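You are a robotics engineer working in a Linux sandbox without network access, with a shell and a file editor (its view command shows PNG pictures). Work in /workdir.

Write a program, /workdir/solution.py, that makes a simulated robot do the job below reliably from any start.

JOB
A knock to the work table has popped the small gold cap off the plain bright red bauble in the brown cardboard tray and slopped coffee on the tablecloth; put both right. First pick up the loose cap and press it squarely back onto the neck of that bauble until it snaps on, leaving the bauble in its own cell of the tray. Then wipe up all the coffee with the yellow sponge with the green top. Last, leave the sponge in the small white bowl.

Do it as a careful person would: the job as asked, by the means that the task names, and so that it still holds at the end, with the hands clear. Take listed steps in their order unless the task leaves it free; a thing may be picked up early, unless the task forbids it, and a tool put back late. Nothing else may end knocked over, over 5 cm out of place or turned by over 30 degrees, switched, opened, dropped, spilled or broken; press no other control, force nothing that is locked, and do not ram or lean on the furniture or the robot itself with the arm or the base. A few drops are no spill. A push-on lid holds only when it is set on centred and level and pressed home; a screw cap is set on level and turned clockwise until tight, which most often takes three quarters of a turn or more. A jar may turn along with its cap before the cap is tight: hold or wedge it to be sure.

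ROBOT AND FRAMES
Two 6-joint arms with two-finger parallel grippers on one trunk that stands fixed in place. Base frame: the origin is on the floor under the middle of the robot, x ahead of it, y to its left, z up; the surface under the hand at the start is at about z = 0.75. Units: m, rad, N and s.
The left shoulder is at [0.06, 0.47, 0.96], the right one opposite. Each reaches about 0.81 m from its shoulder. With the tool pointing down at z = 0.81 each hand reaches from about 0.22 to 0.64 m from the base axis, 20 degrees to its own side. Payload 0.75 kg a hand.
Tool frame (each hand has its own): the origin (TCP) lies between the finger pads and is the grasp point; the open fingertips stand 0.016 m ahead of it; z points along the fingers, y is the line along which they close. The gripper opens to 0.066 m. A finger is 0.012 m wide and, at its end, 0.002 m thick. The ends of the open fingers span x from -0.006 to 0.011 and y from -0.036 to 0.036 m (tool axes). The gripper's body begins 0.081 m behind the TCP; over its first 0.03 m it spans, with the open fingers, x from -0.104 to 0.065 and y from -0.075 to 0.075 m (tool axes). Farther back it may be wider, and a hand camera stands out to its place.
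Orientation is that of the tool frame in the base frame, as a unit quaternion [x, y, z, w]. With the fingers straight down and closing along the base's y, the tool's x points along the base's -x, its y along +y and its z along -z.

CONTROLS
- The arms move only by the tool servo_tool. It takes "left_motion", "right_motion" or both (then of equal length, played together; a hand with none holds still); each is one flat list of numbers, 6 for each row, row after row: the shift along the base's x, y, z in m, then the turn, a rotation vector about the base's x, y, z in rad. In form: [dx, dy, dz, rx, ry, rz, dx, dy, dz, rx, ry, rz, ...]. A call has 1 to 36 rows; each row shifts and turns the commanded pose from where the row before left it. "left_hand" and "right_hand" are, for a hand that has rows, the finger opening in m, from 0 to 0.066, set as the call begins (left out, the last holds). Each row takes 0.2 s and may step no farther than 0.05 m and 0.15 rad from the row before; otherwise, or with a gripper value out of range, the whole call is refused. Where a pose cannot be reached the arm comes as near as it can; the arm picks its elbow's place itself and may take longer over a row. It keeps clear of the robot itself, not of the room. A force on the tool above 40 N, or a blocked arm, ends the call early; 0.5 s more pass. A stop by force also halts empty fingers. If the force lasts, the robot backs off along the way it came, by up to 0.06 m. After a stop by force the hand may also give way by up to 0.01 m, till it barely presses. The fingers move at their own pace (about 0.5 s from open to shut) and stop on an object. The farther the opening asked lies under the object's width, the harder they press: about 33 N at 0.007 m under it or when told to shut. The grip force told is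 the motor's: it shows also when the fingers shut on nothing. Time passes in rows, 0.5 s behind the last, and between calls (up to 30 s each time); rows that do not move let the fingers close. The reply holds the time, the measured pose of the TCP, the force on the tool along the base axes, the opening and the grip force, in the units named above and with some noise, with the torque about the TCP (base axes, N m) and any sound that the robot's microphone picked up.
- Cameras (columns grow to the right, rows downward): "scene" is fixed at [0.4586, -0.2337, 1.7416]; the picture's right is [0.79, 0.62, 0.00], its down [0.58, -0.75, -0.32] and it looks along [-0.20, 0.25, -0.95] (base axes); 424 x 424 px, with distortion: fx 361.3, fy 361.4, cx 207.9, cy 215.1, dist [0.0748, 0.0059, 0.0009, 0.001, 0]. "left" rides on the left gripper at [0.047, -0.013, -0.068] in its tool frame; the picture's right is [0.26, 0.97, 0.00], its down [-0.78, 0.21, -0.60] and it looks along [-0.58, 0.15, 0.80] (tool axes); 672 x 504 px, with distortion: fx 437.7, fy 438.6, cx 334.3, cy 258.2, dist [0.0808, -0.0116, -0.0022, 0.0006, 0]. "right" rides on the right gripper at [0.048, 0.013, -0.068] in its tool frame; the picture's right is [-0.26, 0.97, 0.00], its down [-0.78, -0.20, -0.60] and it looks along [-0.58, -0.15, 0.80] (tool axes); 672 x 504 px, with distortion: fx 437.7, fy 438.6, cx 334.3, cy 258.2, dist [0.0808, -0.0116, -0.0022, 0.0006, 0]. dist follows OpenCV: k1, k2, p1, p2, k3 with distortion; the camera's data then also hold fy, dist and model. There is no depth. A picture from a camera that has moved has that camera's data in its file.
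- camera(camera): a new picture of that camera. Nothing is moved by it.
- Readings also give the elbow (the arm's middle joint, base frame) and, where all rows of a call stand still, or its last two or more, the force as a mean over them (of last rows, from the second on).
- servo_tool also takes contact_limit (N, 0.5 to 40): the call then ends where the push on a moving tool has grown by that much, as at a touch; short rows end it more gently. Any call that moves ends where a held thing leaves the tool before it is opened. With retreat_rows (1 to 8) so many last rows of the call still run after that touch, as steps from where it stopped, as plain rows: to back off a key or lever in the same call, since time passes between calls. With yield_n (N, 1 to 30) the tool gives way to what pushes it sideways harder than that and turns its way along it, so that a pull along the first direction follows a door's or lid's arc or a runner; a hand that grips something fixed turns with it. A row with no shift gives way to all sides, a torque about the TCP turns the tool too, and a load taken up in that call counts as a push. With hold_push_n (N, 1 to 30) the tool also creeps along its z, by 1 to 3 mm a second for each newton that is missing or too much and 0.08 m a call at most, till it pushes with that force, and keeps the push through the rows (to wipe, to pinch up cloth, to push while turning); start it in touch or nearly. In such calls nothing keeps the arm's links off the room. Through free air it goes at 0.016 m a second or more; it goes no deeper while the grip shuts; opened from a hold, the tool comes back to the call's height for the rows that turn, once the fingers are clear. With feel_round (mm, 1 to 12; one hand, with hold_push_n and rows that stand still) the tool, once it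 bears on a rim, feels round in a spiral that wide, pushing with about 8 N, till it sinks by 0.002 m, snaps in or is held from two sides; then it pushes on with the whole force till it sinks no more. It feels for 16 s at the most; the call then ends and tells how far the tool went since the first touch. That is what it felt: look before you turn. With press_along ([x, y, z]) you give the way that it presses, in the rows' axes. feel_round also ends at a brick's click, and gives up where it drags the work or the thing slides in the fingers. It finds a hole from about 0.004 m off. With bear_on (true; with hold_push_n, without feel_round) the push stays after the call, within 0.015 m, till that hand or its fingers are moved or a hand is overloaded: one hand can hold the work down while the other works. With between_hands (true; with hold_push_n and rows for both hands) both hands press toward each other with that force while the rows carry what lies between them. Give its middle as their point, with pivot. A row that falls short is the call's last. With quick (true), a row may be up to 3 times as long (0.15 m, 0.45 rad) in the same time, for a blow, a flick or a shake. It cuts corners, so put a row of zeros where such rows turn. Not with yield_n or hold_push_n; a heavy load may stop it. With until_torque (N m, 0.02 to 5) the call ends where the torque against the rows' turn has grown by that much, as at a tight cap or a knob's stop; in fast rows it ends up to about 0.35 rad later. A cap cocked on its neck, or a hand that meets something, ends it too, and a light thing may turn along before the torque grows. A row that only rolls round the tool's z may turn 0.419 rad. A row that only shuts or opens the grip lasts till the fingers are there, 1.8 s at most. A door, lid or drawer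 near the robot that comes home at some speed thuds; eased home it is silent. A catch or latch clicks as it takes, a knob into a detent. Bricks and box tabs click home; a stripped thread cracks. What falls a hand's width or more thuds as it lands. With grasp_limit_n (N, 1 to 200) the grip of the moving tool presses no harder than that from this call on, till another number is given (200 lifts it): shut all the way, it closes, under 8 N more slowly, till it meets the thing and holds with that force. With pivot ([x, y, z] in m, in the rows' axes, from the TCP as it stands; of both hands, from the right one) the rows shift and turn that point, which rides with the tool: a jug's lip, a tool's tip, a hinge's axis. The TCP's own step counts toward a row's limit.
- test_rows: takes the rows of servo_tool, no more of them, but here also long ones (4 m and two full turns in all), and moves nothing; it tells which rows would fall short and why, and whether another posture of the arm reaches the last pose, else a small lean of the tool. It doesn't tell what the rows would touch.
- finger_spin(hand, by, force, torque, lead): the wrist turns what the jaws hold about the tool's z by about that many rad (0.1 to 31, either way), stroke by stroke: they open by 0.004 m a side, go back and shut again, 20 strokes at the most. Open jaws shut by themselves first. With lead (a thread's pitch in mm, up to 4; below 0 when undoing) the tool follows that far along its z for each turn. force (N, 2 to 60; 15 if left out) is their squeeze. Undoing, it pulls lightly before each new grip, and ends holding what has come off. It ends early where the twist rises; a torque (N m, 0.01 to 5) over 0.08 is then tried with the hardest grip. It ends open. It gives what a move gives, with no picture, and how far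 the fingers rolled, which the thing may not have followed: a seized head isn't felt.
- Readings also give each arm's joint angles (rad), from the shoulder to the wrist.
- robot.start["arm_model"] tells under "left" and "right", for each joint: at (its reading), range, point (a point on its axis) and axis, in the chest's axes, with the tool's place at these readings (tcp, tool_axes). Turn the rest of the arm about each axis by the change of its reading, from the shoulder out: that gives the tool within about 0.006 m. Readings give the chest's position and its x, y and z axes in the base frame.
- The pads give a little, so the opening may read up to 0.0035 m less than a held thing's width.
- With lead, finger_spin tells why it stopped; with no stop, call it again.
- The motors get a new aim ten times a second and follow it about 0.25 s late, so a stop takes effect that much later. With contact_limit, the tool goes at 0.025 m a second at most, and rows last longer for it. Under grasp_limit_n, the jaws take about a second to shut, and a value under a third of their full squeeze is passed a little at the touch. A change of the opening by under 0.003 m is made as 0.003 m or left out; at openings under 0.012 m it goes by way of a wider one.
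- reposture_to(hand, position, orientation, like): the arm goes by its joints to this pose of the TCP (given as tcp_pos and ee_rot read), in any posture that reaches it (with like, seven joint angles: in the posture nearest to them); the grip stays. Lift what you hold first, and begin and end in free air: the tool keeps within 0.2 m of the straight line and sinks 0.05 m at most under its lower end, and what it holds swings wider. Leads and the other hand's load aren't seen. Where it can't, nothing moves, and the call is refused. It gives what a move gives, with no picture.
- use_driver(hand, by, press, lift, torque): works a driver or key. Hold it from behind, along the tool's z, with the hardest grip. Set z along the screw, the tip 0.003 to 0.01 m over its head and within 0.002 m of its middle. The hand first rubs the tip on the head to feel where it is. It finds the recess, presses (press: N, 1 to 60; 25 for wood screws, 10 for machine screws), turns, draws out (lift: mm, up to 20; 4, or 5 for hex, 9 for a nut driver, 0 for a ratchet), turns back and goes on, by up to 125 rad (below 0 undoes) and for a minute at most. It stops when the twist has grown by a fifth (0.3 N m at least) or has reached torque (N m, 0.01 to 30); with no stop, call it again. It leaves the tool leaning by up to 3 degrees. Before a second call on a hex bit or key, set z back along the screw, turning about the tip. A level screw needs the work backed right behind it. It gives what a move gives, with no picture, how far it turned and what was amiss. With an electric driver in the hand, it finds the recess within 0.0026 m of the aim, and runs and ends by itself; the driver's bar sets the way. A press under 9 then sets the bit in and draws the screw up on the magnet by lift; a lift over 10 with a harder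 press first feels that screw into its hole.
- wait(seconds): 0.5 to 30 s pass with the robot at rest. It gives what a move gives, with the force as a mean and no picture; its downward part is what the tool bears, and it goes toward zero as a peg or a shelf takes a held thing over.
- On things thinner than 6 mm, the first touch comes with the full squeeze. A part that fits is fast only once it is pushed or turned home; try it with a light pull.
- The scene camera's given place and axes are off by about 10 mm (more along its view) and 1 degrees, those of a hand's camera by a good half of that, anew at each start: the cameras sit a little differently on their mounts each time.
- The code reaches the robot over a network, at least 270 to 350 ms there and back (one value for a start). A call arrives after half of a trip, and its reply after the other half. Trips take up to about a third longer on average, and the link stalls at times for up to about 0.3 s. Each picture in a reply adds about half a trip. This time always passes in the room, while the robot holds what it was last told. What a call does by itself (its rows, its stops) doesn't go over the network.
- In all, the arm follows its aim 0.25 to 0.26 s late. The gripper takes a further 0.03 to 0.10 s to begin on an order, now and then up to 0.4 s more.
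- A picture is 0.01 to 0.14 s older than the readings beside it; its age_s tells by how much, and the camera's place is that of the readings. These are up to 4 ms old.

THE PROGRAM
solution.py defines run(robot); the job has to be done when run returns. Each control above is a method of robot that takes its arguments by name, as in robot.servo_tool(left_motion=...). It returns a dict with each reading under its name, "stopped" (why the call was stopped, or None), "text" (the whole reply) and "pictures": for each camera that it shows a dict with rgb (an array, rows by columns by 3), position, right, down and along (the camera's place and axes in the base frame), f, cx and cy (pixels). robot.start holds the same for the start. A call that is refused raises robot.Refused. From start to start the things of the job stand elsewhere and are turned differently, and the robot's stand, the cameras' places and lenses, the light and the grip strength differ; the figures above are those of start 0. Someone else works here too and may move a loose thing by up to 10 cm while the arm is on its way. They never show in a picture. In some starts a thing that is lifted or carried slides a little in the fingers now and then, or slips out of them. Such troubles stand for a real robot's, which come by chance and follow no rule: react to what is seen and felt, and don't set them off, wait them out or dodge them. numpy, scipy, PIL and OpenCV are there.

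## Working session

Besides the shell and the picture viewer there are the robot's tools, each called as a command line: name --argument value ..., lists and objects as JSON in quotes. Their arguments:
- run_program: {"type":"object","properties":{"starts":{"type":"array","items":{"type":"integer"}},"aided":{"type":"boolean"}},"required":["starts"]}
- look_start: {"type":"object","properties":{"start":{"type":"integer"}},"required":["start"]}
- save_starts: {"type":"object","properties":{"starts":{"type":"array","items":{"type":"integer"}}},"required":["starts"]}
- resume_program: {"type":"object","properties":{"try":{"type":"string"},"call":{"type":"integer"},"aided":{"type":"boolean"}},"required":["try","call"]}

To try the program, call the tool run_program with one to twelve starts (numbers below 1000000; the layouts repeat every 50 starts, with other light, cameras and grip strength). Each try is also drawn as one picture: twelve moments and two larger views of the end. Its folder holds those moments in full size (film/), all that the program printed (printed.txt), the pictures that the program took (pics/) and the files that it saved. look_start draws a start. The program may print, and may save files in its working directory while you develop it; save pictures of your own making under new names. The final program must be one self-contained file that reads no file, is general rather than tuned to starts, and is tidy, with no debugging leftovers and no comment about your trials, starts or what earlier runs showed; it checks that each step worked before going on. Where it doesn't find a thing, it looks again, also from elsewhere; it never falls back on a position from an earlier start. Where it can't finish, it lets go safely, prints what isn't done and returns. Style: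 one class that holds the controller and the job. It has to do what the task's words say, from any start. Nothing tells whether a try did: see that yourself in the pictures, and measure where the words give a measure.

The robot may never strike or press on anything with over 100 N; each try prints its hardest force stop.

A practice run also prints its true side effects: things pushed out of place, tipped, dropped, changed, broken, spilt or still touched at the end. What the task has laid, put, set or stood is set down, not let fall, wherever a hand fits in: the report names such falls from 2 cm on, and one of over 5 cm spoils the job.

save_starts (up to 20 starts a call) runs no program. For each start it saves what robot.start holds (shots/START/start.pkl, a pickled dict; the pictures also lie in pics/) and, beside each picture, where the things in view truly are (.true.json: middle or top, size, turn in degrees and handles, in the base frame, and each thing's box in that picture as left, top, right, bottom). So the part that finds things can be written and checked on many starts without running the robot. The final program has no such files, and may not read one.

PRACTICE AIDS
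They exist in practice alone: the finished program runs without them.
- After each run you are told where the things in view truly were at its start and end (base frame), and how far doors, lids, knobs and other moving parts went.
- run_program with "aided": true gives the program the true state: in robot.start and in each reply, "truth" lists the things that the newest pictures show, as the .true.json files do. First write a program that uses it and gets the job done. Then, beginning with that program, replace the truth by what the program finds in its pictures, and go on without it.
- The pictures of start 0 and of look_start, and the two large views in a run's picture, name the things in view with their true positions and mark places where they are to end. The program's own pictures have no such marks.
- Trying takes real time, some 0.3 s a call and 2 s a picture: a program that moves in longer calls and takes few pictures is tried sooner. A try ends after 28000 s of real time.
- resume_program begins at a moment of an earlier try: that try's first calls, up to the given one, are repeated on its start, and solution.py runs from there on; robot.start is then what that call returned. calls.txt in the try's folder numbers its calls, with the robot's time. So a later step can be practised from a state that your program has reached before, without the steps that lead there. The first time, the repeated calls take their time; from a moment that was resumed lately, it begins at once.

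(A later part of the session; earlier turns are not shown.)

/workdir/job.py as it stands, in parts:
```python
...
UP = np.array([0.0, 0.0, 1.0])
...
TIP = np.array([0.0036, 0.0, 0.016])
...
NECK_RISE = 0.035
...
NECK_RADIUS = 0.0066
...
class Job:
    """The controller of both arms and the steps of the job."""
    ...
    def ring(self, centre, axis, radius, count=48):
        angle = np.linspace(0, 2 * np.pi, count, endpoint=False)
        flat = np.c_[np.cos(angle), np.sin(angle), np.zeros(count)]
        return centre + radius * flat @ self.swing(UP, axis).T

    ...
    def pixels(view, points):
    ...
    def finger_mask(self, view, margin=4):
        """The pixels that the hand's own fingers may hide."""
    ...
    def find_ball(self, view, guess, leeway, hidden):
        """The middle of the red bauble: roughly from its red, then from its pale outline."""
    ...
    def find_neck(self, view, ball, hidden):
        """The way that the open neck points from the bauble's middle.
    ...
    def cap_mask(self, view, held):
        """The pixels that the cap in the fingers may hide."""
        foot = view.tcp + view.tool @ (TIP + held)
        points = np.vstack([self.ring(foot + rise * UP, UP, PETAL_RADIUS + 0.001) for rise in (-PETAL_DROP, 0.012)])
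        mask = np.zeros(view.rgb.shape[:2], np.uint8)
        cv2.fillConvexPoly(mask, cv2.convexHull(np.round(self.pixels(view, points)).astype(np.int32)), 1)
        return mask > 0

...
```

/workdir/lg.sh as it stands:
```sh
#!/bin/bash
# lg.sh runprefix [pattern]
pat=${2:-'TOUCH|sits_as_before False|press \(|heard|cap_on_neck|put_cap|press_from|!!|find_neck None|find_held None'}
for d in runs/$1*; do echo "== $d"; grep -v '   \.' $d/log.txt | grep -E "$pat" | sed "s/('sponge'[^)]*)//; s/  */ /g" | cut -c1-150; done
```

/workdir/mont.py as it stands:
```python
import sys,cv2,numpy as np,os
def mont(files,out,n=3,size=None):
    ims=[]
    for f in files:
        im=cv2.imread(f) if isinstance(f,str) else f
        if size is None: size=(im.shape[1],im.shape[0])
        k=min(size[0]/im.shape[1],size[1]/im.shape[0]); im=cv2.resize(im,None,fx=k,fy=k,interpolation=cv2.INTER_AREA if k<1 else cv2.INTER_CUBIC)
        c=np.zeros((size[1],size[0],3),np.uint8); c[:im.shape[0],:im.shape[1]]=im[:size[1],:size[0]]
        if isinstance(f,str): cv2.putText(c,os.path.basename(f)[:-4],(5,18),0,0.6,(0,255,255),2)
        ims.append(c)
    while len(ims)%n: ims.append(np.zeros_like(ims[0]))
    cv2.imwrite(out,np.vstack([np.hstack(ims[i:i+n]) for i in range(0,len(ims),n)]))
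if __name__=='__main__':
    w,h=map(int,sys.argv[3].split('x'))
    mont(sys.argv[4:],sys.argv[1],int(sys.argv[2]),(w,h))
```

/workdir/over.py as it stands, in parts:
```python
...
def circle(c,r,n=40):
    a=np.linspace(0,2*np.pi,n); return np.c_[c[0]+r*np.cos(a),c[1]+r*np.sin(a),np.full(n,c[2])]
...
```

run_program --starts '[300,301,302,303,304,305,306,307,308,309]'

```text
start 300: the program ran to its end; ended at 313 s after 141 calls; force stops 0; side effects: none; picture: runs/053_start300/film.png
truly, at the start (base frame, m): plain bauble middle [0.424, 0.328, 0.786], turned -90.0 degrees; sponge middle [0.34, -0.234, 0.766]; weighing bowl middle [0.496, -0.226, 0.774], turned 166.0 degrees; bauble cap middle [0.424, 0.256, 0.823], turned -90.0 degrees; bauble cap middle [0.424, 0.184, 0.823], turned -90.0 degrees; bauble cap middle [0.496, 0.256, 0.823], turned -90.0 degrees; bauble cap middle [0.496, 0.328, 0.823], turned -90.0 degrees; bauble cap middle [0.496, 0.184, 0.823], turned -90.0 degrees; plain bauble middle [0.424, 0.256, 0.786], turned -90.0 degrees; plain bauble middle [0.424, 0.184, 0.786], turned -90.0 degrees; bauble cap middle [0.424, 0.112, 0.823], turned -90.0 degrees; plain bauble middle [0.496, 0.256, 0.786], turned -90.0 degrees; plain bauble middle [0.496, 0.328, 0.786], turned -90.0 degrees; plain bauble middle [0.496, 0.184, 0.786], turned -90.0 degrees; bauble tray middle [0.46, 0.22, 0.764], turned -90.0 degrees; plain bauble middle [0.424, 0.112, 0.786], turned -90.0 degrees
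truly, at the end (base frame, m): plain bauble middle [0.422, 0.328, 0.786], turned -87.0 degrees; sponge middle [0.51, -0.219, 0.8]; weighing bowl middle [0.496, -0.226, 0.774], turned 166.0 degrees; bauble cap middle [0.424, 0.329, 0.823], turned -116.0 degrees; bauble cap middle [0.496, 0.328, 0.823], turned -90.0 degrees; bauble cap middle [0.424, 0.256, 0.823], turned -90.0 degrees; plain bauble middle [0.496, 0.328, 0.786], turned -90.0 degrees; plain bauble middle [0.424, 0.256, 0.786], turned -90.0 degrees; bauble cap middle [0.496, 0.256, 0.823], turned -90.0 degrees; bauble cap middle [0.424, 0.184, 0.823], turned -90.0 degrees; plain bauble middle [0.496, 0.256, 0.786], turned -90.0 degrees; cash box key middle [0.57, -0.673, 0.79], turned to 0.0 degrees (shut 0.0, open 90.0); plain bauble middle [0.424, 0.184, 0.786], turned -90.0 degrees
truly, parts that move: kitchen scale tare button slides from 0 (shut) to 2 (open) mm: -0 at the start, -0 to -0 on the way, -0 at the end; turntable switch slides from 0 (shut) to 14 (open) mm: 0 at the start, 0 to 0 on the way, 0 at the end; turntable plate turns from 0 (shut) to 360 (open) degrees: 0 at the start, 0 to 0 on the way, 0 at the end; cash box key turns from 0 (shut) to 90 (open) degrees: 0 at the start, 0 to 0 on the way, 0 at the end; cash box lid turns from 0 (shut) to 105 (open) degrees: -0 at the start, -0 to -0 on the way, -0 at the end
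Done: cap on, coffee wiped up, sponge in the bowl.

start 301: the program ran to its end; ended at 350 s after 160 calls; force stops 0; side effects: none; picture: runs/053_start301/film.png
truly, at the start (base frame, m): plain bauble middle [0.324, 0.278, 0.786], turned -90.0 degrees; sponge middle [0.263, -0.196, 0.766]; weighing bowl middle [0.414, -0.275, 0.774], turned -98.0 degrees; bauble cap middle [0.324, 0.134, 0.823], turned -90.0 degrees; bauble cap middle [0.324, 0.206, 0.823], turned -90.0 degrees; bauble cap middle [0.396, 0.134, 0.823], turned -90.0 degrees; bauble cap middle [0.396, 0.206, 0.823], turned -90.0 degrees; bauble cap middle [0.324, 0.062, 0.823], turned -90.0 degrees; plain bauble middle [0.324, 0.134, 0.786], turned -90.0 degrees; plain bauble middle [0.324, 0.206, 0.786], turned -90.0 degrees; bauble cap middle [0.396, 0.278, 0.823], turned -90.0 degrees; plain bauble middle [0.396, 0.134, 0.786], turned -90.0 degrees; plain bauble middle [0.396, 0.206, 0.786], turned -90.0 degrees; plain bauble middle [0.324, 0.062, 0.786], turned -90.0 degrees; bauble tray middle [0.36, 0.17, 0.764], turned -90.0 degrees; plain bauble middle [0.396, 0.278, 0.786], turned -90.0 degrees
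truly, at the end (base frame, m): plain bauble middle [0.323, 0.279, 0.786], turned -90.0 degrees; sponge middle [0.425, -0.266, 0.8]; weighing bowl middle [0.414, -0.275, 0.774], turned -98.0 degrees; bauble cap middle [0.323, 0.28, 0.823], turned -90.0 degrees; bauble cap middle [0.396, 0.278, 0.823], turned -90.0 degrees; plain bauble middle [0.396, 0.278, 0.786], turned -90.0 degrees; bauble cap middle [0.324, 0.206, 0.823], turned -90.0 degrees; rubber stamp middle [0.49, -0.39, 0.789], turned -90.0 degrees; white print blank middle [0.495, 0.46, 0.751], turned -90.0 degrees; gift card middle [0.495, -0.51, 0.75], turned -90.0 degrees; bauble cap middle [0.396, 0.206, 0.823], turned -90.0 degrees; plain bauble middle [0.324, 0.206, 0.786], turned -90.0 degrees; engraver switch middle [0.584, 0.287, 0.95], slid to 0.0 (shut 0.0, open 0.014); start key middle [0.63, 0.34, 0.987], slid to -0.0 (shut 0.0, open 0.002); plain bauble middle [0.396, 0.206, 0.786], turned -90.0 degrees; cash box lid middle [0.549, -0.725, 0.826], turned to -0.0 degrees (shut 0.0, open 105.0)
truly, parts that move: kitchen scale tare button slides from 0 (shut) to 2 (open) mm: -0 at the start, -0 to -0 on the way, -0 at the end; engraver switch slides from 0 (shut) to 14 (open) mm: 0 at the start, 0 to 0 on the way, 0 at the end; start key slides from 0 (shut) to 2 (open) mm: -0 at the start, -0 to -0 on the way, -0 at the end; cash box lid turns from 0 (shut) to 105 (open) degrees: -0 at the start, -0 to -0 on the way, -0 at the end; turntable switch slides from 0 (shut) to 14 (open) mm: 0 at the start, 0 to 0 on the way, 0 at the end; turntable plate turns from 0 (shut) to 360 (open) degrees: 0 at the start, 0 to 0 on the way, 0 at the end
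Done: cap on, coffee wiped up, sponge in the bowl.

start 302: the program ran to its end; ended at 265 s after 116 calls; force stops 0; side effects: none; picture: runs/053_start302/film.png
truly, at the start (base frame, m): plain bauble middle [0.424, 0.228, 0.786], turned -90.0 degrees; sponge middle [0.343, -0.307, 0.766]; weighing bowl middle [0.51, -0.3, 0.774], turned -90.0 degrees; bauble cap middle [0.424, 0.084, 0.823], turned -90.0 degrees; bauble cap middle [0.424, 0.012, 0.823], turned -90.0 degrees; bauble cap middle [0.424, 0.156, 0.823], turned -90.0 degrees; plain bauble middle [0.424, 0.084, 0.786], turned -90.0 degrees; bauble cap middle [0.496, 0.084, 0.823], turned -90.0 degrees; plain bauble middle [0.424, 0.012, 0.786], turned -90.0 degrees; plain bauble middle [0.424, 0.156, 0.786], turned -90.0 degrees; bauble cap middle [0.496, 0.156, 0.823], turned -90.0 degrees; bauble cap middle [0.34, -0.03, 0.759], turned -90.0 degrees; plain bauble middle [0.496, 0.084, 0.786], turned -90.0 degrees; bauble tray middle [0.46, 0.12, 0.764], turned -90.0 degrees; plain bauble middle [0.496, 0.156, 0.786], turned -90.0 degrees; bauble cap middle [0.496, 0.228, 0.823], turned -90.0 degrees
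truly, at the end (base frame, m): plain bauble middle [0.424, 0.229, 0.786], turned -90.0 degrees; sponge middle [0.521, -0.292, 0.8]; weighing bowl middle [0.51, -0.3, 0.774], turned -90.0 degrees; bauble cap middle [0.423, 0.23, 0.823], turned -90.0 degrees; bauble cap middle [0.496, 0.228, 0.823], turned -90.0 degrees; rubber stamp middle [0.59, -0.44, 0.789], turned -90.0 degrees
truly, parts that move: kitchen scale tare button slides from 0 (shut) to 2 (open) mm: -0 at the start, -0 to -0 on the way, -0 at the end; turntable switch slides from 0 (shut) to 14 (open) mm: 0 at the start, 0 to 0 on the way, 0 at the end; turntable plate turns from 0 (shut) to 360 (open) degrees: 0 at the start, 0 to 0 on the way, 0 at the end; cash box lid turns from 0 (shut) to 105 (open) degrees: -0 at the start, -0 to -0 on the way, -0 at the end
Done: cap on, coffee wiped up, sponge in the bowl.

start 303: the program ran to its end; ended at 268 s after 113 calls; force stops 0; side effects: none; picture: runs/053_start303/film.png
truly, at the start (base frame, m): plain bauble middle [0.374, 0.278, 0.786], turned -90.0 degrees; sponge middle [0.33, -0.394, 0.766]; weighing bowl middle [0.463, -0.268, 0.774], turned -166.0 degrees; bauble cap middle [0.374, 0.062, 0.823], turned -90.0 degrees; bauble cap middle [0.374, 0.134, 0.823], turned -90.0 degrees; plain bauble middle [0.374, 0.062, 0.786], turned -90.0 degrees; bauble cap middle [0.374, 0.206, 0.823], turned -90.0 degrees; bauble cap middle [0.446, 0.134, 0.823], turned -90.0 degrees; plain bauble middle [0.374, 0.134, 0.786], turned -90.0 degrees; bauble cap middle [0.29, 0.02, 0.759], turned -90.0 degrees; bauble cap middle [0.446, 0.206, 0.823], turned -90.0 degrees; plain bauble middle [0.374, 0.206, 0.786], turned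 -90.0 degrees; plain bauble middle [0.446, 0.134, 0.786], turned -90.0 degrees; bauble tray middle [0.41, 0.17, 0.764], turned -90.0 degrees; plain bauble middle [0.446, 0.206, 0.786], turned -90.0 degrees; bauble cap middle [0.446, 0.278, 0.823], turned -90.0 degrees
truly, at the end (base frame, m): plain bauble middle [0.373, 0.278, 0.786], turned -90.0 degrees; sponge middle [0.476, -0.262, 0.8]; weighing bowl middle [0.463, -0.268, 0.774], turned -166.0 degrees; bauble cap middle [0.372, 0.277, 0.823], turned -90.0 degrees; bauble cap middle [0.446, 0.278, 0.823], turned -90.0 degrees; bauble cap middle [0.374, 0.206, 0.823], turned -90.0 degrees; plain bauble middle [0.446, 0.278, 0.786], turned -90.0 degrees; heat press switch middle [0.534, 0.577, 0.771], slid to 0.0 (shut 0.0, open 0.014); rubber stamp middle [0.54, -0.39, 0.789], turned -90.0 degrees; plain bauble middle [0.374, 0.206, 0.786], turned -90.0 degrees; white print blank middle [0.545, 0.46, 0.751], turned -90.0 degrees; gift card middle [0.545, -0.51, 0.75], turned -90.0 degrees; bauble cap middle [0.446, 0.206, 0.823], turned -90.0 degrees; cash box key middle [0.52, -0.723, 0.79], turned to 0.0 degrees (shut 0.0, open 90.0); plain bauble middle [0.446, 0.206, 0.786], turned -90.0 degrees; engraver switch middle [0.634, 0.287, 0.95], slid to 0.0 (shut 0.0, open 0.014)
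truly, parts that move: kitchen scale tare button slides from 0 (shut) to 2 (open) mm: -0 at the start, -0 to -0 on the way, -0 at the end; heat press switch slides from 0 (shut) to 14 (open) mm: 0 at the start, 0 to 0 on the way, 0 at the end; engraver switch slides from 0 (shut) to 14 (open) mm: 0 at the start, 0 to 0 on the way, 0 at the end; turntable switch slides from 0 (shut) to 14 (open) mm: 0 at the start, 0 to 0 on the way, 0 at the end; turntable plate turns from 0 (shut) to 360 (open) degrees: 0 at the start, 0 to 0 on the way, 0 at the end; cash box lid turns from 0 (shut) to 105 (open) degrees: -0 at the start, -0 to -0 on the way, -0 at the end; cash box key turns from 0 (shut) to 90 (open) degrees: 0 at the start, 0 to 0 on the way, 0 at the end
Done: cap on, coffee wiped up, sponge in the bowl.

start 304: the program ran to its end; ended at 324 s after 147 calls; force stops 0; side effects: none; picture: runs/053_start304/film.png
truly, at the start (base frame, m): plain bauble middle [0.374, 0.278, 0.786], turned -90.0 degrees; sponge middle [0.301, -0.216, 0.766]; weighing bowl middle [0.412, -0.337, 0.774], turned -7.0 degrees; bauble cap middle [0.374, 0.134, 0.823], turned -90.0 degrees; bauble cap middle [0.374, 0.062, 0.823], turned -90.0 degrees; bauble cap middle [0.374, 0.206, 0.823], turned -90.0 degrees; plain bauble middle [0.374, 0.134, 0.786], turned -90.0 degrees; plain bauble middle [0.374, 0.062, 0.786], turned -90.0 degrees; bauble cap middle [0.446, 0.134, 0.823], turned -90.0 degrees; plain bauble middle [0.374, 0.206, 0.786], turned -90.0 degrees; bauble cap middle [0.29, 0.02, 0.759], turned -90.0 degrees; bauble cap middle [0.446, 0.206, 0.823], turned -90.0 degrees; plain bauble middle [0.446, 0.134, 0.786], turned -90.0 degrees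; bauble tray middle [0.41, 0.17, 0.764], turned -90.0 degrees; plain bauble middle [0.446, 0.206, 0.786], turned -90.0 degrees; bauble cap middle [0.446, 0.278, 0.823], turned -90.0 degrees
truly, at the end (base frame, m): plain bauble middle [0.373, 0.279, 0.786], turned -90.0 degrees; sponge middle [0.427, -0.335, 0.801]; weighing bowl middle [0.412, -0.337, 0.774], turned -7.0 degrees; bauble cap middle [0.372, 0.28, 0.823], turned -90.0 degrees; bauble cap middle [0.446, 0.278, 0.823], turned -90.0 degrees; bauble cap middle [0.374, 0.206, 0.823], turned -90.0 degrees; plain bauble middle [0.446, 0.278, 0.786], turned -90.0 degrees; rubber stamp middle [0.54, -0.39, 0.789], turned -90.0 degrees; plain bauble middle [0.374, 0.206, 0.786], turned -90.0 degrees; gift card middle [0.545, -0.51, 0.75], turned -90.0 degrees; bauble cap middle [0.446, 0.206, 0.823], turned -90.0 degrees; white print blank middle [0.545, 0.46, 0.751], turned -90.0 degrees; cash box key middle [0.52, -0.723, 0.79], turned to 0.0 degrees (shut 0.0, open 90.0); plain bauble middle [0.446, 0.206, 0.786], turned -90.0 degrees; engraver switch middle [0.634, 0.287, 0.95], slid to 0.0 (shut 0.0, open 0.014); bauble cap middle [0.374, 0.134, 0.823], turned -90.0 degrees
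truly, parts that move: engraver switch slides from 0 (shut) to 14 (open) mm: 0 at the start, 0 to 0 on the way, 0 at the end; turntable switch slides from 0 (shut) to 14 (open) mm: 0 at the start, 0 to 0 on the way, 0 at the end; kitchen scale tare button slides from 0 (shut) to 2 (open) mm: -0 at the start, -0 to -0 on the way, -0 at the end; turntable plate turns from 0 (shut) to 360 (open) degrees: 0 at the start, 0 to 0 on the way, 0 at the end; cash box lid turns from 0 (shut) to 105 (open) degrees: -0 at the start, -0 to -0 on the way, -0 at the end; cash box key turns from 0 (shut) to 90 (open) degrees: 0 at the start, 0 to 0 on the way, 0 at the end
Done: cap on, coffee wiped up, sponge in the bowl.

start 305: the program ran to its end; ended at 308 s after 146 calls; force stops 0; side effects: none; picture: runs/053_start305/film.png
truly, at the start (base frame, m): plain bauble middle [0.374, 0.278, 0.786], turned -90.0 degrees; sponge middle [0.294, -0.358, 0.766]; weighing bowl middle [0.45, -0.312, 0.774], turned 179.0 degrees; bauble cap middle [0.374, 0.134, 0.823], turned -90.0 degrees; bauble cap middle [0.374, 0.062, 0.823], turned -90.0 degrees; bauble cap middle [0.374, 0.206, 0.823], turned -90.0 degrees; bauble cap middle [0.446, 0.134, 0.823], turned -90.0 degrees; plain bauble middle [0.374, 0.134, 0.786], turned -90.0 degrees; plain bauble middle [0.374, 0.062, 0.786], turned -90.0 degrees; bauble cap middle [0.446, 0.206, 0.823], turned -90.0 degrees; plain bauble middle [0.374, 0.206, 0.786], turned -90.0 degrees; plain bauble middle [0.446, 0.134, 0.786], turned -90.0 degrees; plain bauble middle [0.446, 0.206, 0.786], turned -90.0 degrees; bauble tray middle [0.41, 0.17, 0.764], turned -90.0 degrees; bauble cap middle [0.29, 0.02, 0.759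], turned -90.0 degrees; bauble cap middle [0.446, 0.278, 0.823], turned -90.0 degrees
truly, at the end (base frame, m): plain bauble middle [0.37, 0.277, 0.786], turned -97.0 degrees; sponge middle [0.463, -0.31, 0.8]; weighing bowl middle [0.449, -0.312, 0.774], turned -179.0 degrees; bauble cap middle [0.377, 0.277, 0.823], turned -93.0 degrees; bauble cap middle [0.446, 0.278, 0.823], turned -90.0 degrees; bauble cap middle [0.374, 0.206, 0.823], turned -90.0 degrees; plain bauble middle [0.446, 0.278, 0.786], turned -90.0 degrees; heat press switch middle [0.534, 0.577, 0.771], slid to 0.0 (shut 0.0, open 0.014); rubber stamp middle [0.54, -0.39, 0.789], turned -90.0 degrees; plain bauble middle [0.374, 0.206, 0.786], turned -90.0 degrees; gift card middle [0.545, -0.51, 0.75], turned -90.0 degrees; white print blank middle [0.545, 0.46, 0.751], turned -90.0 degrees; bauble cap middle [0.446, 0.206, 0.823], turned -90.0 degrees; cash box key middle [0.52, -0.723, 0.79], turned to 0.0 degrees (shut 0.0, open 90.0); plain bauble middle [0.446, 0.206, 0.786], turned -90.0 degrees; engraver switch middle [0.634, 0.287, 0.95], slid to 0.0 (shut 0.0, open 0.014)
truly, parts that move: kitchen scale tare button slides from 0 (shut) to 2 (open) mm: -0 at the start, -0 to -0 on the way, -0 at the end; engraver switch slides from 0 (shut) to 14 (open) mm: 0 at the start, 0 to 0 on the way, 0 at the end; turntable switch slides from 0 (shut) to 14 (open) mm: 0 at the start, 0 to 0 on the way, 0 at the end; heat press switch slides from 0 (shut) to 14 (open) mm: 0 at the start, 0 to 0 on the way, 0 at the end; turntable plate turns from 0 (shut) to 360 (open) degrees: 0 at the start, 0 to 0 on the way, 0 at the end; cash box lid turns from 0 (shut) to 105 (open) degrees: -0 at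 the start, -0 to -0 on the way, -0 at the end; cash box key turns from 0 (shut) to 90 (open) degrees: 0 at the start, 0 to 0 on the way, 0 at the end
Done: cap on, coffee wiped up, sponge in the bowl.

start 306: the program ran to its end; ended at 263 s after 113 calls; force stops 0; side effects: none; picture: runs/053_start306/film.png
truly, at the start (base frame, m): plain bauble middle [0.374, 0.328, 0.786], turned -90.0 degrees; sponge middle [0.39, -0.302, 0.766]; weighing bowl middle [0.439, -0.182, 0.774], turned 79.0 degrees; bauble cap middle [0.374, 0.184, 0.823], turned -90.0 degrees; bauble cap middle [0.374, 0.256, 0.823], turned -90.0 degrees; bauble cap middle [0.446, 0.184, 0.823], turned -90.0 degrees; bauble cap middle [0.374, 0.112, 0.823], turned -90.0 degrees; bauble cap middle [0.446, 0.256, 0.823], turned -90.0 degrees; plain bauble middle [0.374, 0.184, 0.786], turned -90.0 degrees; plain bauble middle [0.374, 0.256, 0.786], turned -90.0 degrees; bauble cap middle [0.446, 0.328, 0.823], turned -90.0 degrees; plain bauble middle [0.446, 0.184, 0.786], turned -90.0 degrees; plain bauble middle [0.374, 0.112, 0.786], turned -90.0 degrees; plain bauble middle [0.446, 0.256, 0.786], turned -90.0 degrees; bauble tray middle [0.41, 0.22, 0.764], turned -90.0 degrees; plain bauble middle [0.446, 0.328, 0.786], turned -90.0 degrees
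truly, at the end (base frame, m): plain bauble middle [0.37, 0.329, 0.786], turned -94.0 degrees; sponge middle [0.448, -0.172, 0.8]; weighing bowl middle [0.439, -0.182, 0.774], turned 78.0 degrees; bauble cap middle [0.376, 0.328, 0.823], turned -93.0 degrees; bauble cap middle [0.446, 0.328, 0.823], turned -90.0 degrees; bauble cap middle [0.374, 0.256, 0.823], turned -90.0 degrees; plain bauble middle [0.445, 0.328, 0.786], turned -90.0 degrees; plain bauble middle [0.373, 0.256, 0.786], turned -90.0 degrees; bauble cap middle [0.446, 0.256, 0.823], turned -90.0 degrees; bauble cap middle [0.374, 0.184, 0.823], turned -90.0 degrees; plain bauble middle [0.445, 0.256, 0.786], turned -90.0 degrees; cash box key middle [0.52, -0.673, 0.79], turned to 0.0 degrees (shut 0.0, open 90.0); white print blank middle [0.545, 0.51, 0.751], turned -90.0 degrees; gift card middle [0.545, -0.46, 0.75], turned -90.0 degrees; engraver switch middle [0.634, 0.337, 0.95], slid to 0.0 (shut 0.0, open 0.014); rubber stamp middle [0.54, -0.34, 0.789], turned -90.0 degrees
truly, parts that move: kitchen scale tare button slides from 0 (shut) to 2 (open) mm: -0 at the start, -0 to -0 on the way, -0 at the end; cash box key turns from 0 (shut) to 90 (open) degrees: 0 at the start, 0 to 0 on the way, 0 at the end; engraver switch slides from 0 (shut) to 14 (open) mm: 0 at the start, 0 to 0 on the way, 0 at the end; turntable switch slides from 0 (shut) to 14 (open) mm: 0 at the start, 0 to 0 on the way, 0 at the end; turntable plate turns from 0 (shut) to 360 (open) degrees: 0 at the start, 0 to 0 on the way, 0 at the end; cash box lid turns from 0 (shut) to 105 (open) degrees: -0 at the start, -0 to -0 on the way, -0 at the end
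Done: cap on, coffee wiped up, sponge in the bowl.

start 307: the program ran to its end; ended at 273 s after 121 calls; force stops 0; side effects: none; picture: runs/053_start307/film.png
truly, at the start (base frame, m): plain bauble middle [0.374, 0.278, 0.786], turned -90.0 degrees; sponge middle [0.289, -0.24, 0.766]; weighing bowl middle [0.442, -0.296, 0.774], turned -100.0 degrees; bauble cap middle [0.374, 0.134, 0.823], turned -90.0 degrees; bauble cap middle [0.374, 0.206, 0.823], turned -90.0 degrees; bauble cap middle [0.374, 0.062, 0.823], turned -90.0 degrees; bauble cap middle [0.446, 0.134, 0.823], turned -90.0 degrees; plain bauble middle [0.374, 0.134, 0.786], turned -90.0 degrees; bauble cap middle [0.446, 0.206, 0.823], turned -90.0 degrees; plain bauble middle [0.374, 0.206, 0.786], turned -90.0 degrees; plain bauble middle [0.374, 0.062, 0.786], turned -90.0 degrees; plain bauble middle [0.446, 0.134, 0.786], turned -90.0 degrees; plain bauble middle [0.446, 0.206, 0.786], turned -90.0 degrees; bauble cap middle [0.446, 0.278, 0.823], turned -90.0 degrees; bauble tray middle [0.41, 0.17, 0.764], turned -90.0 degrees; bauble cap middle [0.29, 0.02, 0.759], turned -90.0 degrees
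truly, at the end (base frame, m): plain bauble middle [0.373, 0.279, 0.786], turned -90.0 degrees; sponge middle [0.455, -0.29, 0.8]; weighing bowl middle [0.442, -0.296, 0.774], turned -100.0 degrees; bauble cap middle [0.373, 0.279, 0.823], turned -74.0 degrees; bauble cap middle [0.446, 0.278, 0.823], turned -90.0 degrees; bauble cap middle [0.374, 0.206, 0.823], turned -90.0 degrees; plain bauble middle [0.446, 0.278, 0.786], turned -90.0 degrees; rubber stamp middle [0.54, -0.39, 0.789], turned -90.0 degrees; plain bauble middle [0.374, 0.206, 0.786], turned -90.0 degrees; gift card middle [0.545, -0.51, 0.75], turned -90.0 degrees; white print blank middle [0.545, 0.46, 0.751], turned -90.0 degrees; bauble cap middle [0.446, 0.206, 0.823], turned -90.0 degrees; cash box key middle [0.52, -0.723, 0.79], turned to 0.0 degrees (shut 0.0, open 90.0); plain bauble middle [0.446, 0.206, 0.786], turned -90.0 degrees; engraver switch middle [0.634, 0.287, 0.95], slid to 0.0 (shut 0.0, open 0.014)
truly, parts that move: kitchen scale tare button slides from 0 (shut) to 2 (open) mm: -0 at the start, -0 to -0 on the way, -0 at the end; engraver switch slides from 0 (shut) to 14 (open) mm: 0 at the start, 0 to 0 on the way, 0 at the end; turntable switch slides from 0 (shut) to 14 (open) mm: 0 at the start, 0 to 0 on the way, 0 at the end; turntable plate turns from 0 (shut) to 360 (open) degrees: 0 at the start, 0 to 0 on the way, 0 at the end; cash box key turns from 0 (shut) to 90 (open) degrees: 0 at the start, 0 to 0 on the way, 0 at the end
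Done: cap on, coffee wiped up, sponge in the bowl.

start 308: the program ran to its end; ended at 251 s after 108 calls; force stops 0; side effects: none; picture: runs/053_start308/film.png
truly, at the start (base frame, m): plain bauble middle [0.374, 0.228, 0.786], turned -90.0 degrees; sponge middle [0.313, -0.273, 0.766]; weighing bowl middle [0.442, -0.324, 0.774], turned 180.0 degrees; bauble cap middle [0.374, 0.084, 0.823], turned -90.0 degrees; bauble cap middle [0.374, 0.156, 0.823], turned -90.0 degrees; bauble cap middle [0.374, 0.012, 0.823], turned -90.0 degrees; bauble cap middle [0.446, 0.084, 0.823], turned -90.0 degrees; bauble cap middle [0.446, 0.156, 0.823], turned -90.0 degrees; plain bauble middle [0.374, 0.084, 0.786], turned -90.0 degrees; plain bauble middle [0.374, 0.156, 0.786], turned -90.0 degrees; plain bauble middle [0.374, 0.012, 0.786], turned -90.0 degrees; plain bauble middle [0.446, 0.084, 0.786], turned -90.0 degrees; bauble cap middle [0.446, 0.228, 0.823], turned -90.0 degrees; plain bauble middle [0.446, 0.156, 0.786], turned -90.0 degrees; bauble tray middle [0.41, 0.12, 0.764], turned -90.0 degrees; plain bauble middle [0.446, 0.228, 0.786], turned -90.0 degrees
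truly, at the end (base frame, m): plain bauble middle [0.373, 0.227, 0.786], turned -90.0 degrees; sponge middle [0.454, -0.318, 0.8]; weighing bowl middle [0.442, -0.324, 0.774], turned 180.0 degrees; bauble cap middle [0.373, 0.227, 0.823], turned -90.0 degrees; rubber stamp middle [0.54, -0.44, 0.789], turned -90.0 degrees; bauble cap middle [0.446, 0.228, 0.823], turned -90.0 degrees; gift card middle [0.545, -0.56, 0.75], turned -90.0 degrees; white print blank middle [0.545, 0.41, 0.751], turned -90.0 degrees; plain bauble middle [0.446, 0.228, 0.786], turned -90.0 degrees; bauble cap middle [0.374, 0.156, 0.823], turned -90.0 degrees
truly, parts that move: kitchen scale tare button slides from 0 (shut) to 2 (open) mm: -0 at the start, -0 to -0 on the way, -0 at the end; turntable switch slides from 0 (shut) to 14 (open) mm: 0 at the start, 0 to 0 on the way, 0 at the end; turntable plate turns from 0 (shut) to 360 (open) degrees: 0 at the start, 0 to 0 on the way, 0 at the end; cash box lid turns from 0 (shut) to 105 (open) degrees: -0 at the start, -0 to -0 on the way, -0 at the end
Done: cap on, coffee wiped up, sponge in the bowl.

start 309: the program ran to its end; ended at 965 s after 493 calls; force stops 0; side effects: none; picture: runs/053_start309/film.png
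truly, at the start (base frame, m): plain bauble middle [0.374, 0.328, 0.786], turned -90.0 degrees; sponge middle [0.297, -0.223, 0.766]; weighing bowl middle [0.456, -0.22, 0.774], turned 32.0 degrees; bauble cap middle [0.374, 0.256, 0.823], turned -90.0 degrees; bauble cap middle [0.446, 0.256, 0.823], turned -90.0 degrees; bauble cap middle [0.374, 0.184, 0.823], turned -90.0 degrees; bauble cap middle [0.446, 0.184, 0.823], turned -90.0 degrees; bauble cap middle [0.446, 0.328, 0.823], turned -90.0 degrees; plain bauble middle [0.374, 0.256, 0.786], turned -90.0 degrees; plain bauble middle [0.446, 0.256, 0.786], turned -90.0 degrees; bauble cap middle [0.374, 0.112, 0.823], turned -90.0 degrees; plain bauble middle [0.374, 0.184, 0.786], turned -90.0 degrees; plain bauble middle [0.446, 0.184, 0.786], turned -90.0 degrees; engraver switch middle [0.634, 0.337, 0.95], slid to 0.0 (shut 0.0, open 0.014); plain bauble middle [0.446, 0.328, 0.786], turned -90.0 degrees; bauble tray middle [0.41, 0.22, 0.764], turned -90.0 degrees
truly, at the end (base frame, m): plain bauble middle [0.367, 0.332, 0.786], turned -84.0 degrees; sponge middle [0.468, -0.215, 0.801]; weighing bowl middle [0.456, -0.22, 0.774], turned 32.0 degrees; bauble cap middle [0.371, 0.337, 0.823], turned -75.0 degrees; bauble cap middle [0.444, 0.327, 0.823], turned -90.0 degrees; bauble cap middle [0.372, 0.255, 0.823], turned -90.0 degrees; plain bauble middle [0.443, 0.327, 0.786], turned -90.0 degrees; plain bauble middle [0.372, 0.255, 0.786], turned -90.0 degrees; bauble cap middle [0.444, 0.255, 0.823], turned -90.0 degrees; plain bauble middle [0.444, 0.255, 0.786], turned -90.0 degrees; bauble cap middle [0.373, 0.183, 0.823], turned -90.0 degrees; cash box key middle [0.52, -0.673, 0.79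], turned to 0.0 degrees (shut 0.0, open 90.0); white print blank middle [0.545, 0.51, 0.751], turned -90.0 degrees; engraver switch middle [0.634, 0.337, 0.95], slid to 0.0 (shut 0.0, open 0.014); gift card middle [0.545, -0.46, 0.75], turned -90.0 degrees; plain bauble middle [0.372, 0.183, 0.786], turned -90.0 degrees
truly, parts that move: engraver switch slides from 0 (shut) to 14 (open) mm: 0 at the start, 0 to 0 on the way, 0 at the end; kitchen scale tare button slides from 0 (shut) to 2 (open) mm: -0 at the start, -0 to -0 on the way, -0 at the end; turntable switch slides from 0 (shut) to 14 (open) mm: 0 at the start, 0 to 0 on the way, 0 at the end; turntable plate turns from 0 (shut) to 360 (open) degrees: 0 at the start, 0 to 0 on the way, 0 at the end; cash box key turns from 0 (shut) to 90 (open) degrees: 0 at the start, 0 to 0 on the way, 0 at the end
Done: cap on, coffee wiped up, sponge in the bowl.
```

```bash
cd /workdir && ./lg.sh 053_start309 'TOUCH|sits_as_before False|press \(|heard|cap_on_neck|set_down|press_from|!!|find_neck None|find_held None|take_cap|set_upright|> wipe|put_sponge' | head -120
```

```text
== runs/053_start309
t9 > take_cap (left)
t41 take_cap [-0.2 0. 1.4]
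t65 TOUCH False off [ 0.2 0.6 -0.3] aim [-0.6 -0. 35. ] held [-0.4 0. 1.4] F [-4.3 1.3 9.7]
t78 TOUCH False off [ 0.9 0.5 -0.6] aim [-1. 0.1 35. ] held [-0.4 0. 1.4] F [-2. 0.7 9.6]
t90 TOUCH False off [1.4 0.8 0.3] aim [ 3.3 -0.5 34.7] held [-0.3 0. 1.4] F [-4.3 3.4 12.6]
t100 TOUCH False off [-0.1 0.3 0.2] aim [ 5.7 0.3 34.5] held [-0.6 0. 1.4] F [-9.4 4.1 10.2]
t105 find_neck None
t115 find_neck None
t134 TOUCH False off [0.5 0. 0.4] aim [ 4.6 0.9 34.6] held [-0.6 0. 1.4] F [-7. 3. 7.5]
t149 TOUCH False off [ 0.1 -0.7 0. ] aim [ 5.7 1.7 34.6] held [-0.6 0. 1.4] F [-8.3 3.9 11.2]
t176 TOUCH False off [ 1.1 -0.8 0.6] aim [ 2.7 1.4 34.6] held [-0.5 0. 1.4] F [-7.3 2.5 12.6]
t190 TOUCH False off [0.3 0.1 0.2] aim [ 4.4 1.7 34.6] held [-0.7 0. 1.4] F [-8. 2.9 10.5]
t195 find_neck None
t205 find_neck None
t205 > set_down (left [267.9 330.9 783.5])
t220 set_down [268. 330. 750.]
t220 > take_cap (left)
t248 take_cap [0.3 0. 1.4]
t266 TOUCH False off [ 0.7 -0.9 0.5] aim [ 4.8 2.4 34.5] held [0. 0. 1.4] F [-8.3 3.2 9.4]
t292 TOUCH False off [0.4 0.3 0.8] aim [ 3.9 2. 34.5] held [0.2 0. 1.4] F [-1.2 0.7 11.2]
t303 TOUCH False off [-0.2 -0.3 0.2] aim [ 5.8 2.6 34.4] held [0.2 0. 1.4] F [-7.7 3.3 9.4]
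t317 TOUCH False off [ 1.2 -0.6 0.2] aim [ 4.3 2.2 34.6] held [0.2 0. 1.4] F [-0.3 0.7 12.4]
t336 TOUCH False off [ 0.3 -0.7 -0.1] aim [ 6.6 2.6 34.4] held [0.2 0. 1.4] F [-8.1 2.2 9.7]
t363 TOUCH False off [1.3 1.5 0.3] aim [ 3.1 2. 34.5] held [0.2 0. 1.4] F [-7.9 3.7 11.5]
t380 TOUCH False off [-0.2 0.3 0.2] aim [ 5.1 3.3 34.3] held [0. 0. 1.4] F [-5.5 3.4 10.9]
t390 TOUCH False off [ 0.3 -0.3 -0.1] aim [ 5.4 3.8 34.2] held [0. 0. 1.4] F [ 0.2 -0.8 11.5]
t395 sits_as_before False
t395 > set_down (left [267.8 331. 783.4])
t410 set_down [268. 332. 750.]
t410 > take_cap (left)
t435 take_cap [-0.2 0. 0.8]
t462 TOUCH False off [ 0.1 1.1 -0. ] aim [ 4.2 3.9 34.3] held [-0.6 0. 0.8] F [-5.8 3.2 9.9]
t476 TOUCH False off [ 0.2 -0.8 0.5] aim [ 4.8 3.3 34.5] held [-0.6 0. 0.8] F [-5.3 0.8 11.4]
t496 TOUCH False off [ 0.6 -0.2 0.8] aim [ 3.4 2.8 34.6] held [-0.4 0. 0.8] F [-3.1 1.6 9.7]
t515 TOUCH False off [-0.3 0. 0. ] aim [ 5.1 3.7 34.5] held [-0.3 0. 0.8] F [-6.1 1.5 12.7]
t520 sits_as_before False
t520 > set_down (left [267.5 332. 783.2])
t534 set_down [268. 332. 750.]
t534 > take_cap (left)
t560 take_cap [-0.1 -0. 0.8]
t586 TOUCH False off [ 0.3 -0.7 0.5] aim [ 2.6 4.4 34.4] held [-0.4 -0. 0.8] F [-5.2 1. 11.1]
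t591 find_neck None
t608 TOUCH False off [-0.2 -0.4 0.4] aim [ 3. 3.4 34.6] held [-0.6 -0. 0.8] F [-4.4 0.7 10. ]
t622 TOUCH False off [-0. 0.2 0.1] aim [ 2.4 3.2 34.7] held [-0.5 0. 0.8] F [-8.5 3. 9.7]
t627 find_neck None
t647 TOUCH False off [0.4 0.5 0.1] aim [ 4.3 4.4 34.2] held [-0.6 0. 0.8] F [-6.6 3.7 9. ]
t663 TOUCH False off [ 0.3 -0.4 0.2] aim [ 6.2 4.5 34.2] held [-0.6 0. 0.8] F [-4.9 1.9 13.3]
t677 TOUCH False off [ 0.9 -0. -0.1] aim [ 4.9 4. 34.3] held [-0.6 0. 0.8] F [-2.3 -0.4 12.6]
t696 TOUCH False off [ 0. -0. 0.4] aim [ 6.8 4.7 34.1] held [-0.6 0. 0.8] F [-8.8 3.8 9.5]
t706 TOUCH False off [ 0.7 0.1 -0.1] aim [ 3.3 4.4 34.3] held [-0.6 0. 0.8] F [-9. 4.4 11.1]
t723 TOUCH False off [-0.2 -0.1 -0.5] aim [ 5. 4.5 34.2] held [-0.9 0. 0.8] F [-6.8 3.1 10. ]
t748 TOUCH True off [-1.2 0.8 -2.9] aim [ 5.5 4.5 34.1] held [-0.9 0. 0.8] F [-4.8 1.4 4. ]
t748 > press (left [ 0. 0. 6000.])
t749 > press (left [ 0. 0. 10000.])
t750 > press (left [ 0. 0. 13000.])
t752 !! heard: snap
t752 > press (left [0. 0. 0.])
t760 cap_on_neck [158.8 140.9 977.2]
t873 > wipe (right . . [ 12. -18. 0.])
t930 > put_sponge [ 455.1 -223.3 803. ]
```

View /workdir/runs/053_start309/film.png

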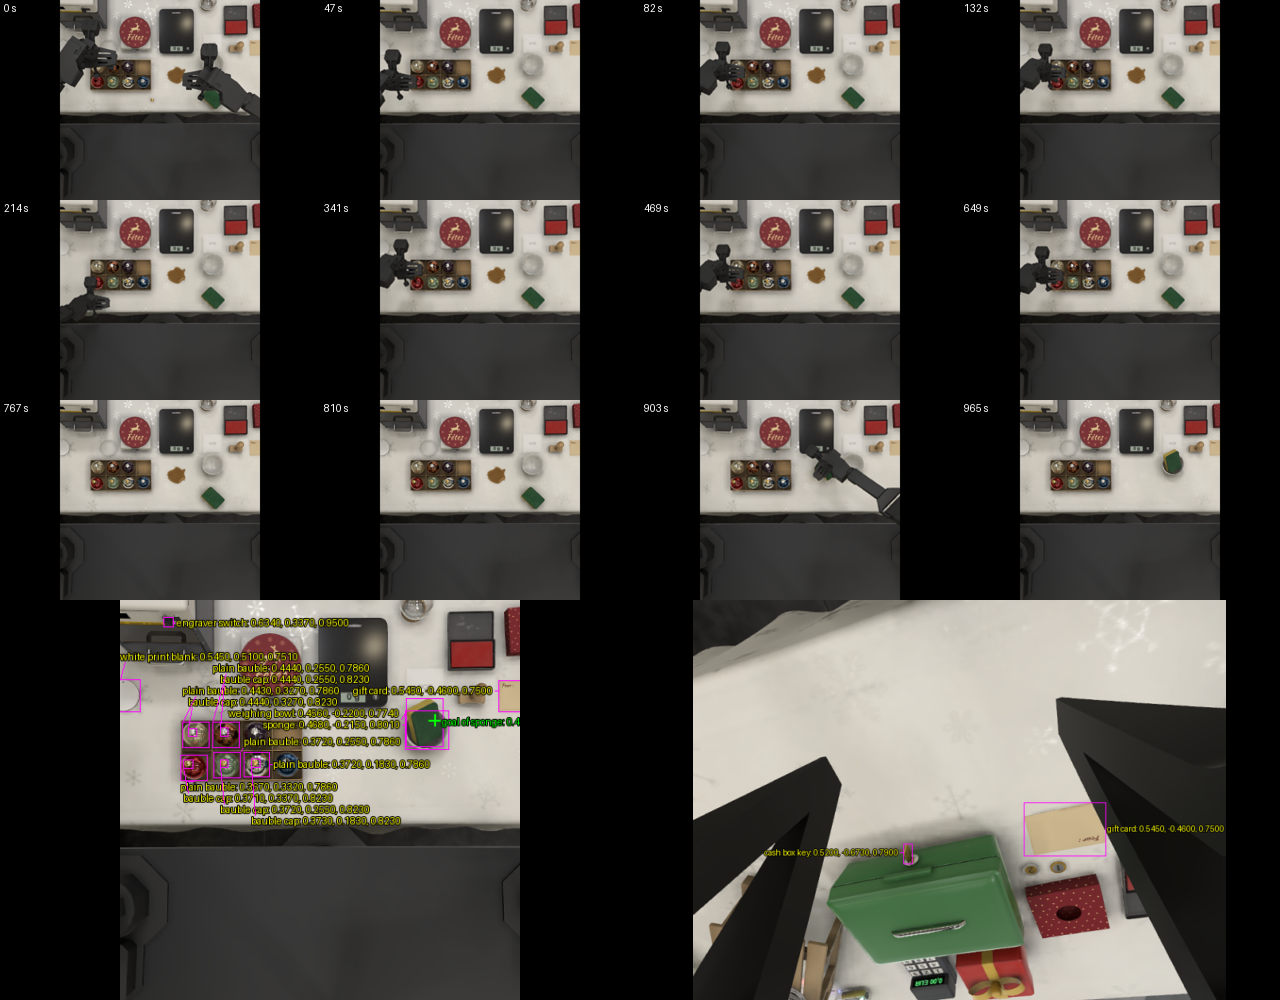

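```bash
cd /workdir && for d in runs/04[3-9]* runs/05*; do if [ -f $d/log.txt ]; then n=$(grep -c 'TOUCH' $d/log.txt); s=$(grep -c '> set_down (left' $d/log.txt); p=$(grep -c '> press_from' $d/log.txt); u=$(grep -c '> set_upright' $d/log.txt); nn=$(grep -c 'find_neck None' $d/log.txt); [ $n -gt 0 ] && echo "$(basename $d) touches $n setdown $s above $p upright $u noneck $nn"; fi; done | column -c 200; cat vw.py; grep -n "look\|find_neck\|find_held\|find_vertical" runs/053_start309/log.txt | sed -n 1,60p | cut -c1-140
```

```text
import sys,pickle,numpy as np,cv2
from mont import mont
# vw.py run cols WxH crop(x0,y0,x1,y1|-) idx...
V=pickle.load(open(sys.argv[1]+'/views.pkl','rb')); w,h=map(int,sys.argv[3].split('x'))
idx=[]
for a in sys.argv[5:]:
    if ':' in a: l,u=a.split(':'); idx+=list(range(int(l),min(int(u),len(V))))
    else: idx.append(int(a))
ims=[]
for i in idx or range(len(V)):
    c,t,v=V[i][:3]; im=v.rgb[...,::-1].copy()
    if sys.argv[4]!='-' and c!='scene': x0,y0,x1,y1=map(int,sys.argv[4].split(',')); im=im[y0:y1,x0:x1]
    k=min(w/im.shape[1],h/im.shape[0]); im=cv2.resize(im,None,fx=k,fy=k,interpolation=cv2.INTER_CUBIC if k>1 else cv2.INTER_AREA)
    cv2.putText(im,f'{i} t{t:.0f}',(4,16),0,.55,(0,255,255),2); ims.append(im)
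mont(ims,'tmp/a.png',int(sys.argv[2]),(w,h)); print(len(V))
3:t9   look 0 scene 
9:t12   look 1 scene 
13:t18   look 2 left []
14:t18 find_vertical {up=[-34.  -17.8 999.3] doubt=0.006724}
19:t22   look 3 left []
26:t34   look 4 left []
35:t47   look 5 left []
36:t47 find_vertical {up=[ 18.7  -3.2 999.8] doubt=0.009398}
40:t50   look 6 left []
41:t50 find_vertical {up=[   2.1    0.3 1000. ] doubt=0.006704}
43:t53   look 7 left []
44:t53 find_neck {axis=[   4.7   -1.1 1000. ] share=0.7917}
47:t56   look 8 left []
48:t56 find_held [-0.4  0.   1.4]
56:t70   look 9 left []
57:t70 find_neck {axis=[  -5.9    3.  1000. ] share=0.75}
60:t73   look 10 left []
61:t73 find_held [-0.4  0.   1.4]
67:t82   look 11 left []
68:t82 find_neck {axis=[136.3 -13.6 990.6] share=0.4583}
71:t85   look 12 left []
72:t85 find_held [-0.3  0.   1.4]
78:t95   look 13 left []
79:t95 find_neck {axis=[163.    8.1 986.6] share=0.5417}
82:t98   look 14 left []
83:t98 find_held [-0.6  0.   1.4]
88:t105   look 15 left []
89:t105 find_neck None
92:t108   look 16 left []
93:t108 find_vertical {up=[-13.   -1.2 999.9] doubt=0.007961}
97:t112   look 17 left []
98:t112 find_vertical {up=[   5.9   -0.7 1000. ] doubt=0.006512}
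100:t115   look 18 left []
101:t115 find_neck None
104:t118   look 19 left []
105:t118 find_vertical {up=[   3.6   -0.5 1000. ] doubt=0.01013}
109:t121   look 20 left []
110:t121 find_vertical {up=[   6.1    1.  1000. ] doubt=0.009028}
112:t124   look 21 left []
113:t124 find_neck {axis=[154.8  26.1 987.6] share=0.4722}
116:t127   look 22 left []
117:t127 find_held [-0.6  0.   1.4]
124:t139   look 23 left []
125:t139 find_neck {axis=[144.1  47.8 988.4] share=0.4306}
128:t142   look 24 left []
129:t142 find_held [-0.6  0.   1.4]
136:t154   look 25 left []
137:t154 find_neck {axis=[140.   40.3 989.3] share=0.5556}
140:t157   look 26 left []
141:t157 find_held [-0.5  0.   1.4]
154:t180   look 27 left []
155:t180 find_neck {axis=[148.7  47.6 987.7] share=0.4722}
158:t184   look 28 left []
159:t184 find_held [-0.7  0.   1.4]
166:t195   look 29 left []
167:t195 find_neck None
170:t198   look 30 left []
171:t198 find_vertical {up=[   0.3   -0.6 1000. ] doubt=0.008639}
175:t202   look 31 left []
176:t202 find_vertical {up=[-14.7   4.8 999.9] doubt=0.007619}bash: column: command not found
```

```bash
cd /workdir && for d in runs/04[3-9]* runs/05*; do if [ -f $d/log.txt ]; then n=$(grep -c 'TOUCH' $d/log.txt); s=$(grep -c '> set_down (left' $d/log.txt); nn=$(grep -c 'find_neck None' $d/log.txt); [ $n -gt 0 ] && echo -n "$(basename $d | sed 's/_start/:/') t$n s$s n$nn | "; fi; done; echo
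cat > t_neck.py <<'E'
import sys,pickle,numpy as np,cv2
from job import *
from mont import mont
J=Job.__new__(Job)
V=pickle.load(open(sys.argv[1]+'/views.pkl','rb'))
ims=[]
for i in map(int,sys.argv[2:]):
    c,t,v=V[i]
    held=np.array([-0.0004,0,0.0014])
    hid=J.finger_mask(v)|J.cap_mask(v,held)
    guess=v.tcp+v.tool@TIP-np.array([0.008,0,0.075])
    b=J.find_ball(v,guess,0.02,hid)
    b=J.find_ball(v,b.centre,0,hid)
    n=J.find_neck(v,b.centre,hid)
    print(i,np.round(b.centre*1e3,1),round(b.share,2),n and (np.round(n.axis*35,2),round(n.share,2)))
    ax=n.axis if n else UP
    p=J.pixels(v,b.centre+NECK_RISE*ax); x0,y0=(p-50).astype(int); k=4
    im=cv2.resize(v.rgb[y0:y0+100,x0:x0+100,::-1].copy(),None,fx=k,fy=k,interpolation=cv2.INTER_CUBIC)
    im=(255*(im/255.)**0.6).astype(np.uint8)
    for q in J.pixels(v,J.ring(b.centre+NECK_RISE*ax,ax,NECK_RADIUS,24)):
        cv2.circle(im,tuple(np.round((q-[x0,y0]+.5)*k-.5).astype(int).tolist()),1,(0,255,0),-1)
    cv2.putText(im,f'{i} t{t:.0f}',(4,16),0,.55,(0,255,255),2); ims.append(im)
mont(ims,'tmp/a.png',4,(400,400))
E
python t_neck.py runs/053_start309 7 9 11 13 15 21 23 25
```

```text
046:217 t5 s0 n0 | 046:225 t3 s0 n0 | 046:226 t1 s0 n0 | 046:227 t1 s0 n0 | 046:228 t1 s0 n0 | 046:229 t1 s0 n0 | 046:230 t2 s0 n0 | 046:231 t1 s0 n0 | 049:232 t1 s0 n0 | 049:233 t1 s0 n0 | 049:234 t2 s0 n0 | 049:235 t1 s0 n0 | 049:238 t2 s0 n0 | 049:239 t2 s0 n0 | 049:240 t2 s0 n0 | 049:241 t5 s0 n0 | 050:218 t2 s0 n0 | 050:222 t8 s0 n0 | 050:242 t3 s0 n0 | 050:243 t2 s0 n0 | 050:244 t1 s0 n0 | 050:246 t1 s0 n0 | 050:247 t1 s0 n0 | 050:248 t15 s1 n0 | 050:249 t2 s0 n0 | 050:272 t2 s0 n0 | 053:300 t2 s0 n0 | 053:301 t4 s0 n0 | 053:302 t1 s0 n0 | 053:303 t1 s0 n0 | 053:304 t2 s0 n0 | 053:305 t1 s0 n0 | 053:306 t1 s0 n0 | 053:307 t1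 s0 n0 | 053:308 t1 s0 n0 | 053:309 t30 s3 n6 | 
7 [374.5 328.  783.9] 0.47 (array([ 0.17, -0.04, 35.  ]), np.float64(0.78))
9 [374.1 328.4 783.7] 0.47 (array([-0.2,  0.1, 35. ]), np.float64(0.72))
11 [369.3 328.5 783.8] 0.43 (array([ 4.76, -0.47, 34.67]), np.float64(0.46))
13 [369.9 329.8 783.4] 0.47 (array([ 5.7 ,  0.27, 34.53]), np.float64(0.54))
15 [369.5 330.2 783.7] 0.44 (array([ 5.42,  0.9 , 34.57]), np.float64(0.42))
21 [370.1 330.  783.7] 0.47 (array([ 5.43,  0.88, 34.56]), np.float64(0.47))
23 [369.4 330.3 783.3] 0.44 (array([ 5.04,  1.68, 34.59]), np.float64(0.42))
25 [369.2 330.2 783.5] 0.44 (array([ 4.91,  1.41, 34.62]), np.float64(0.54))
```

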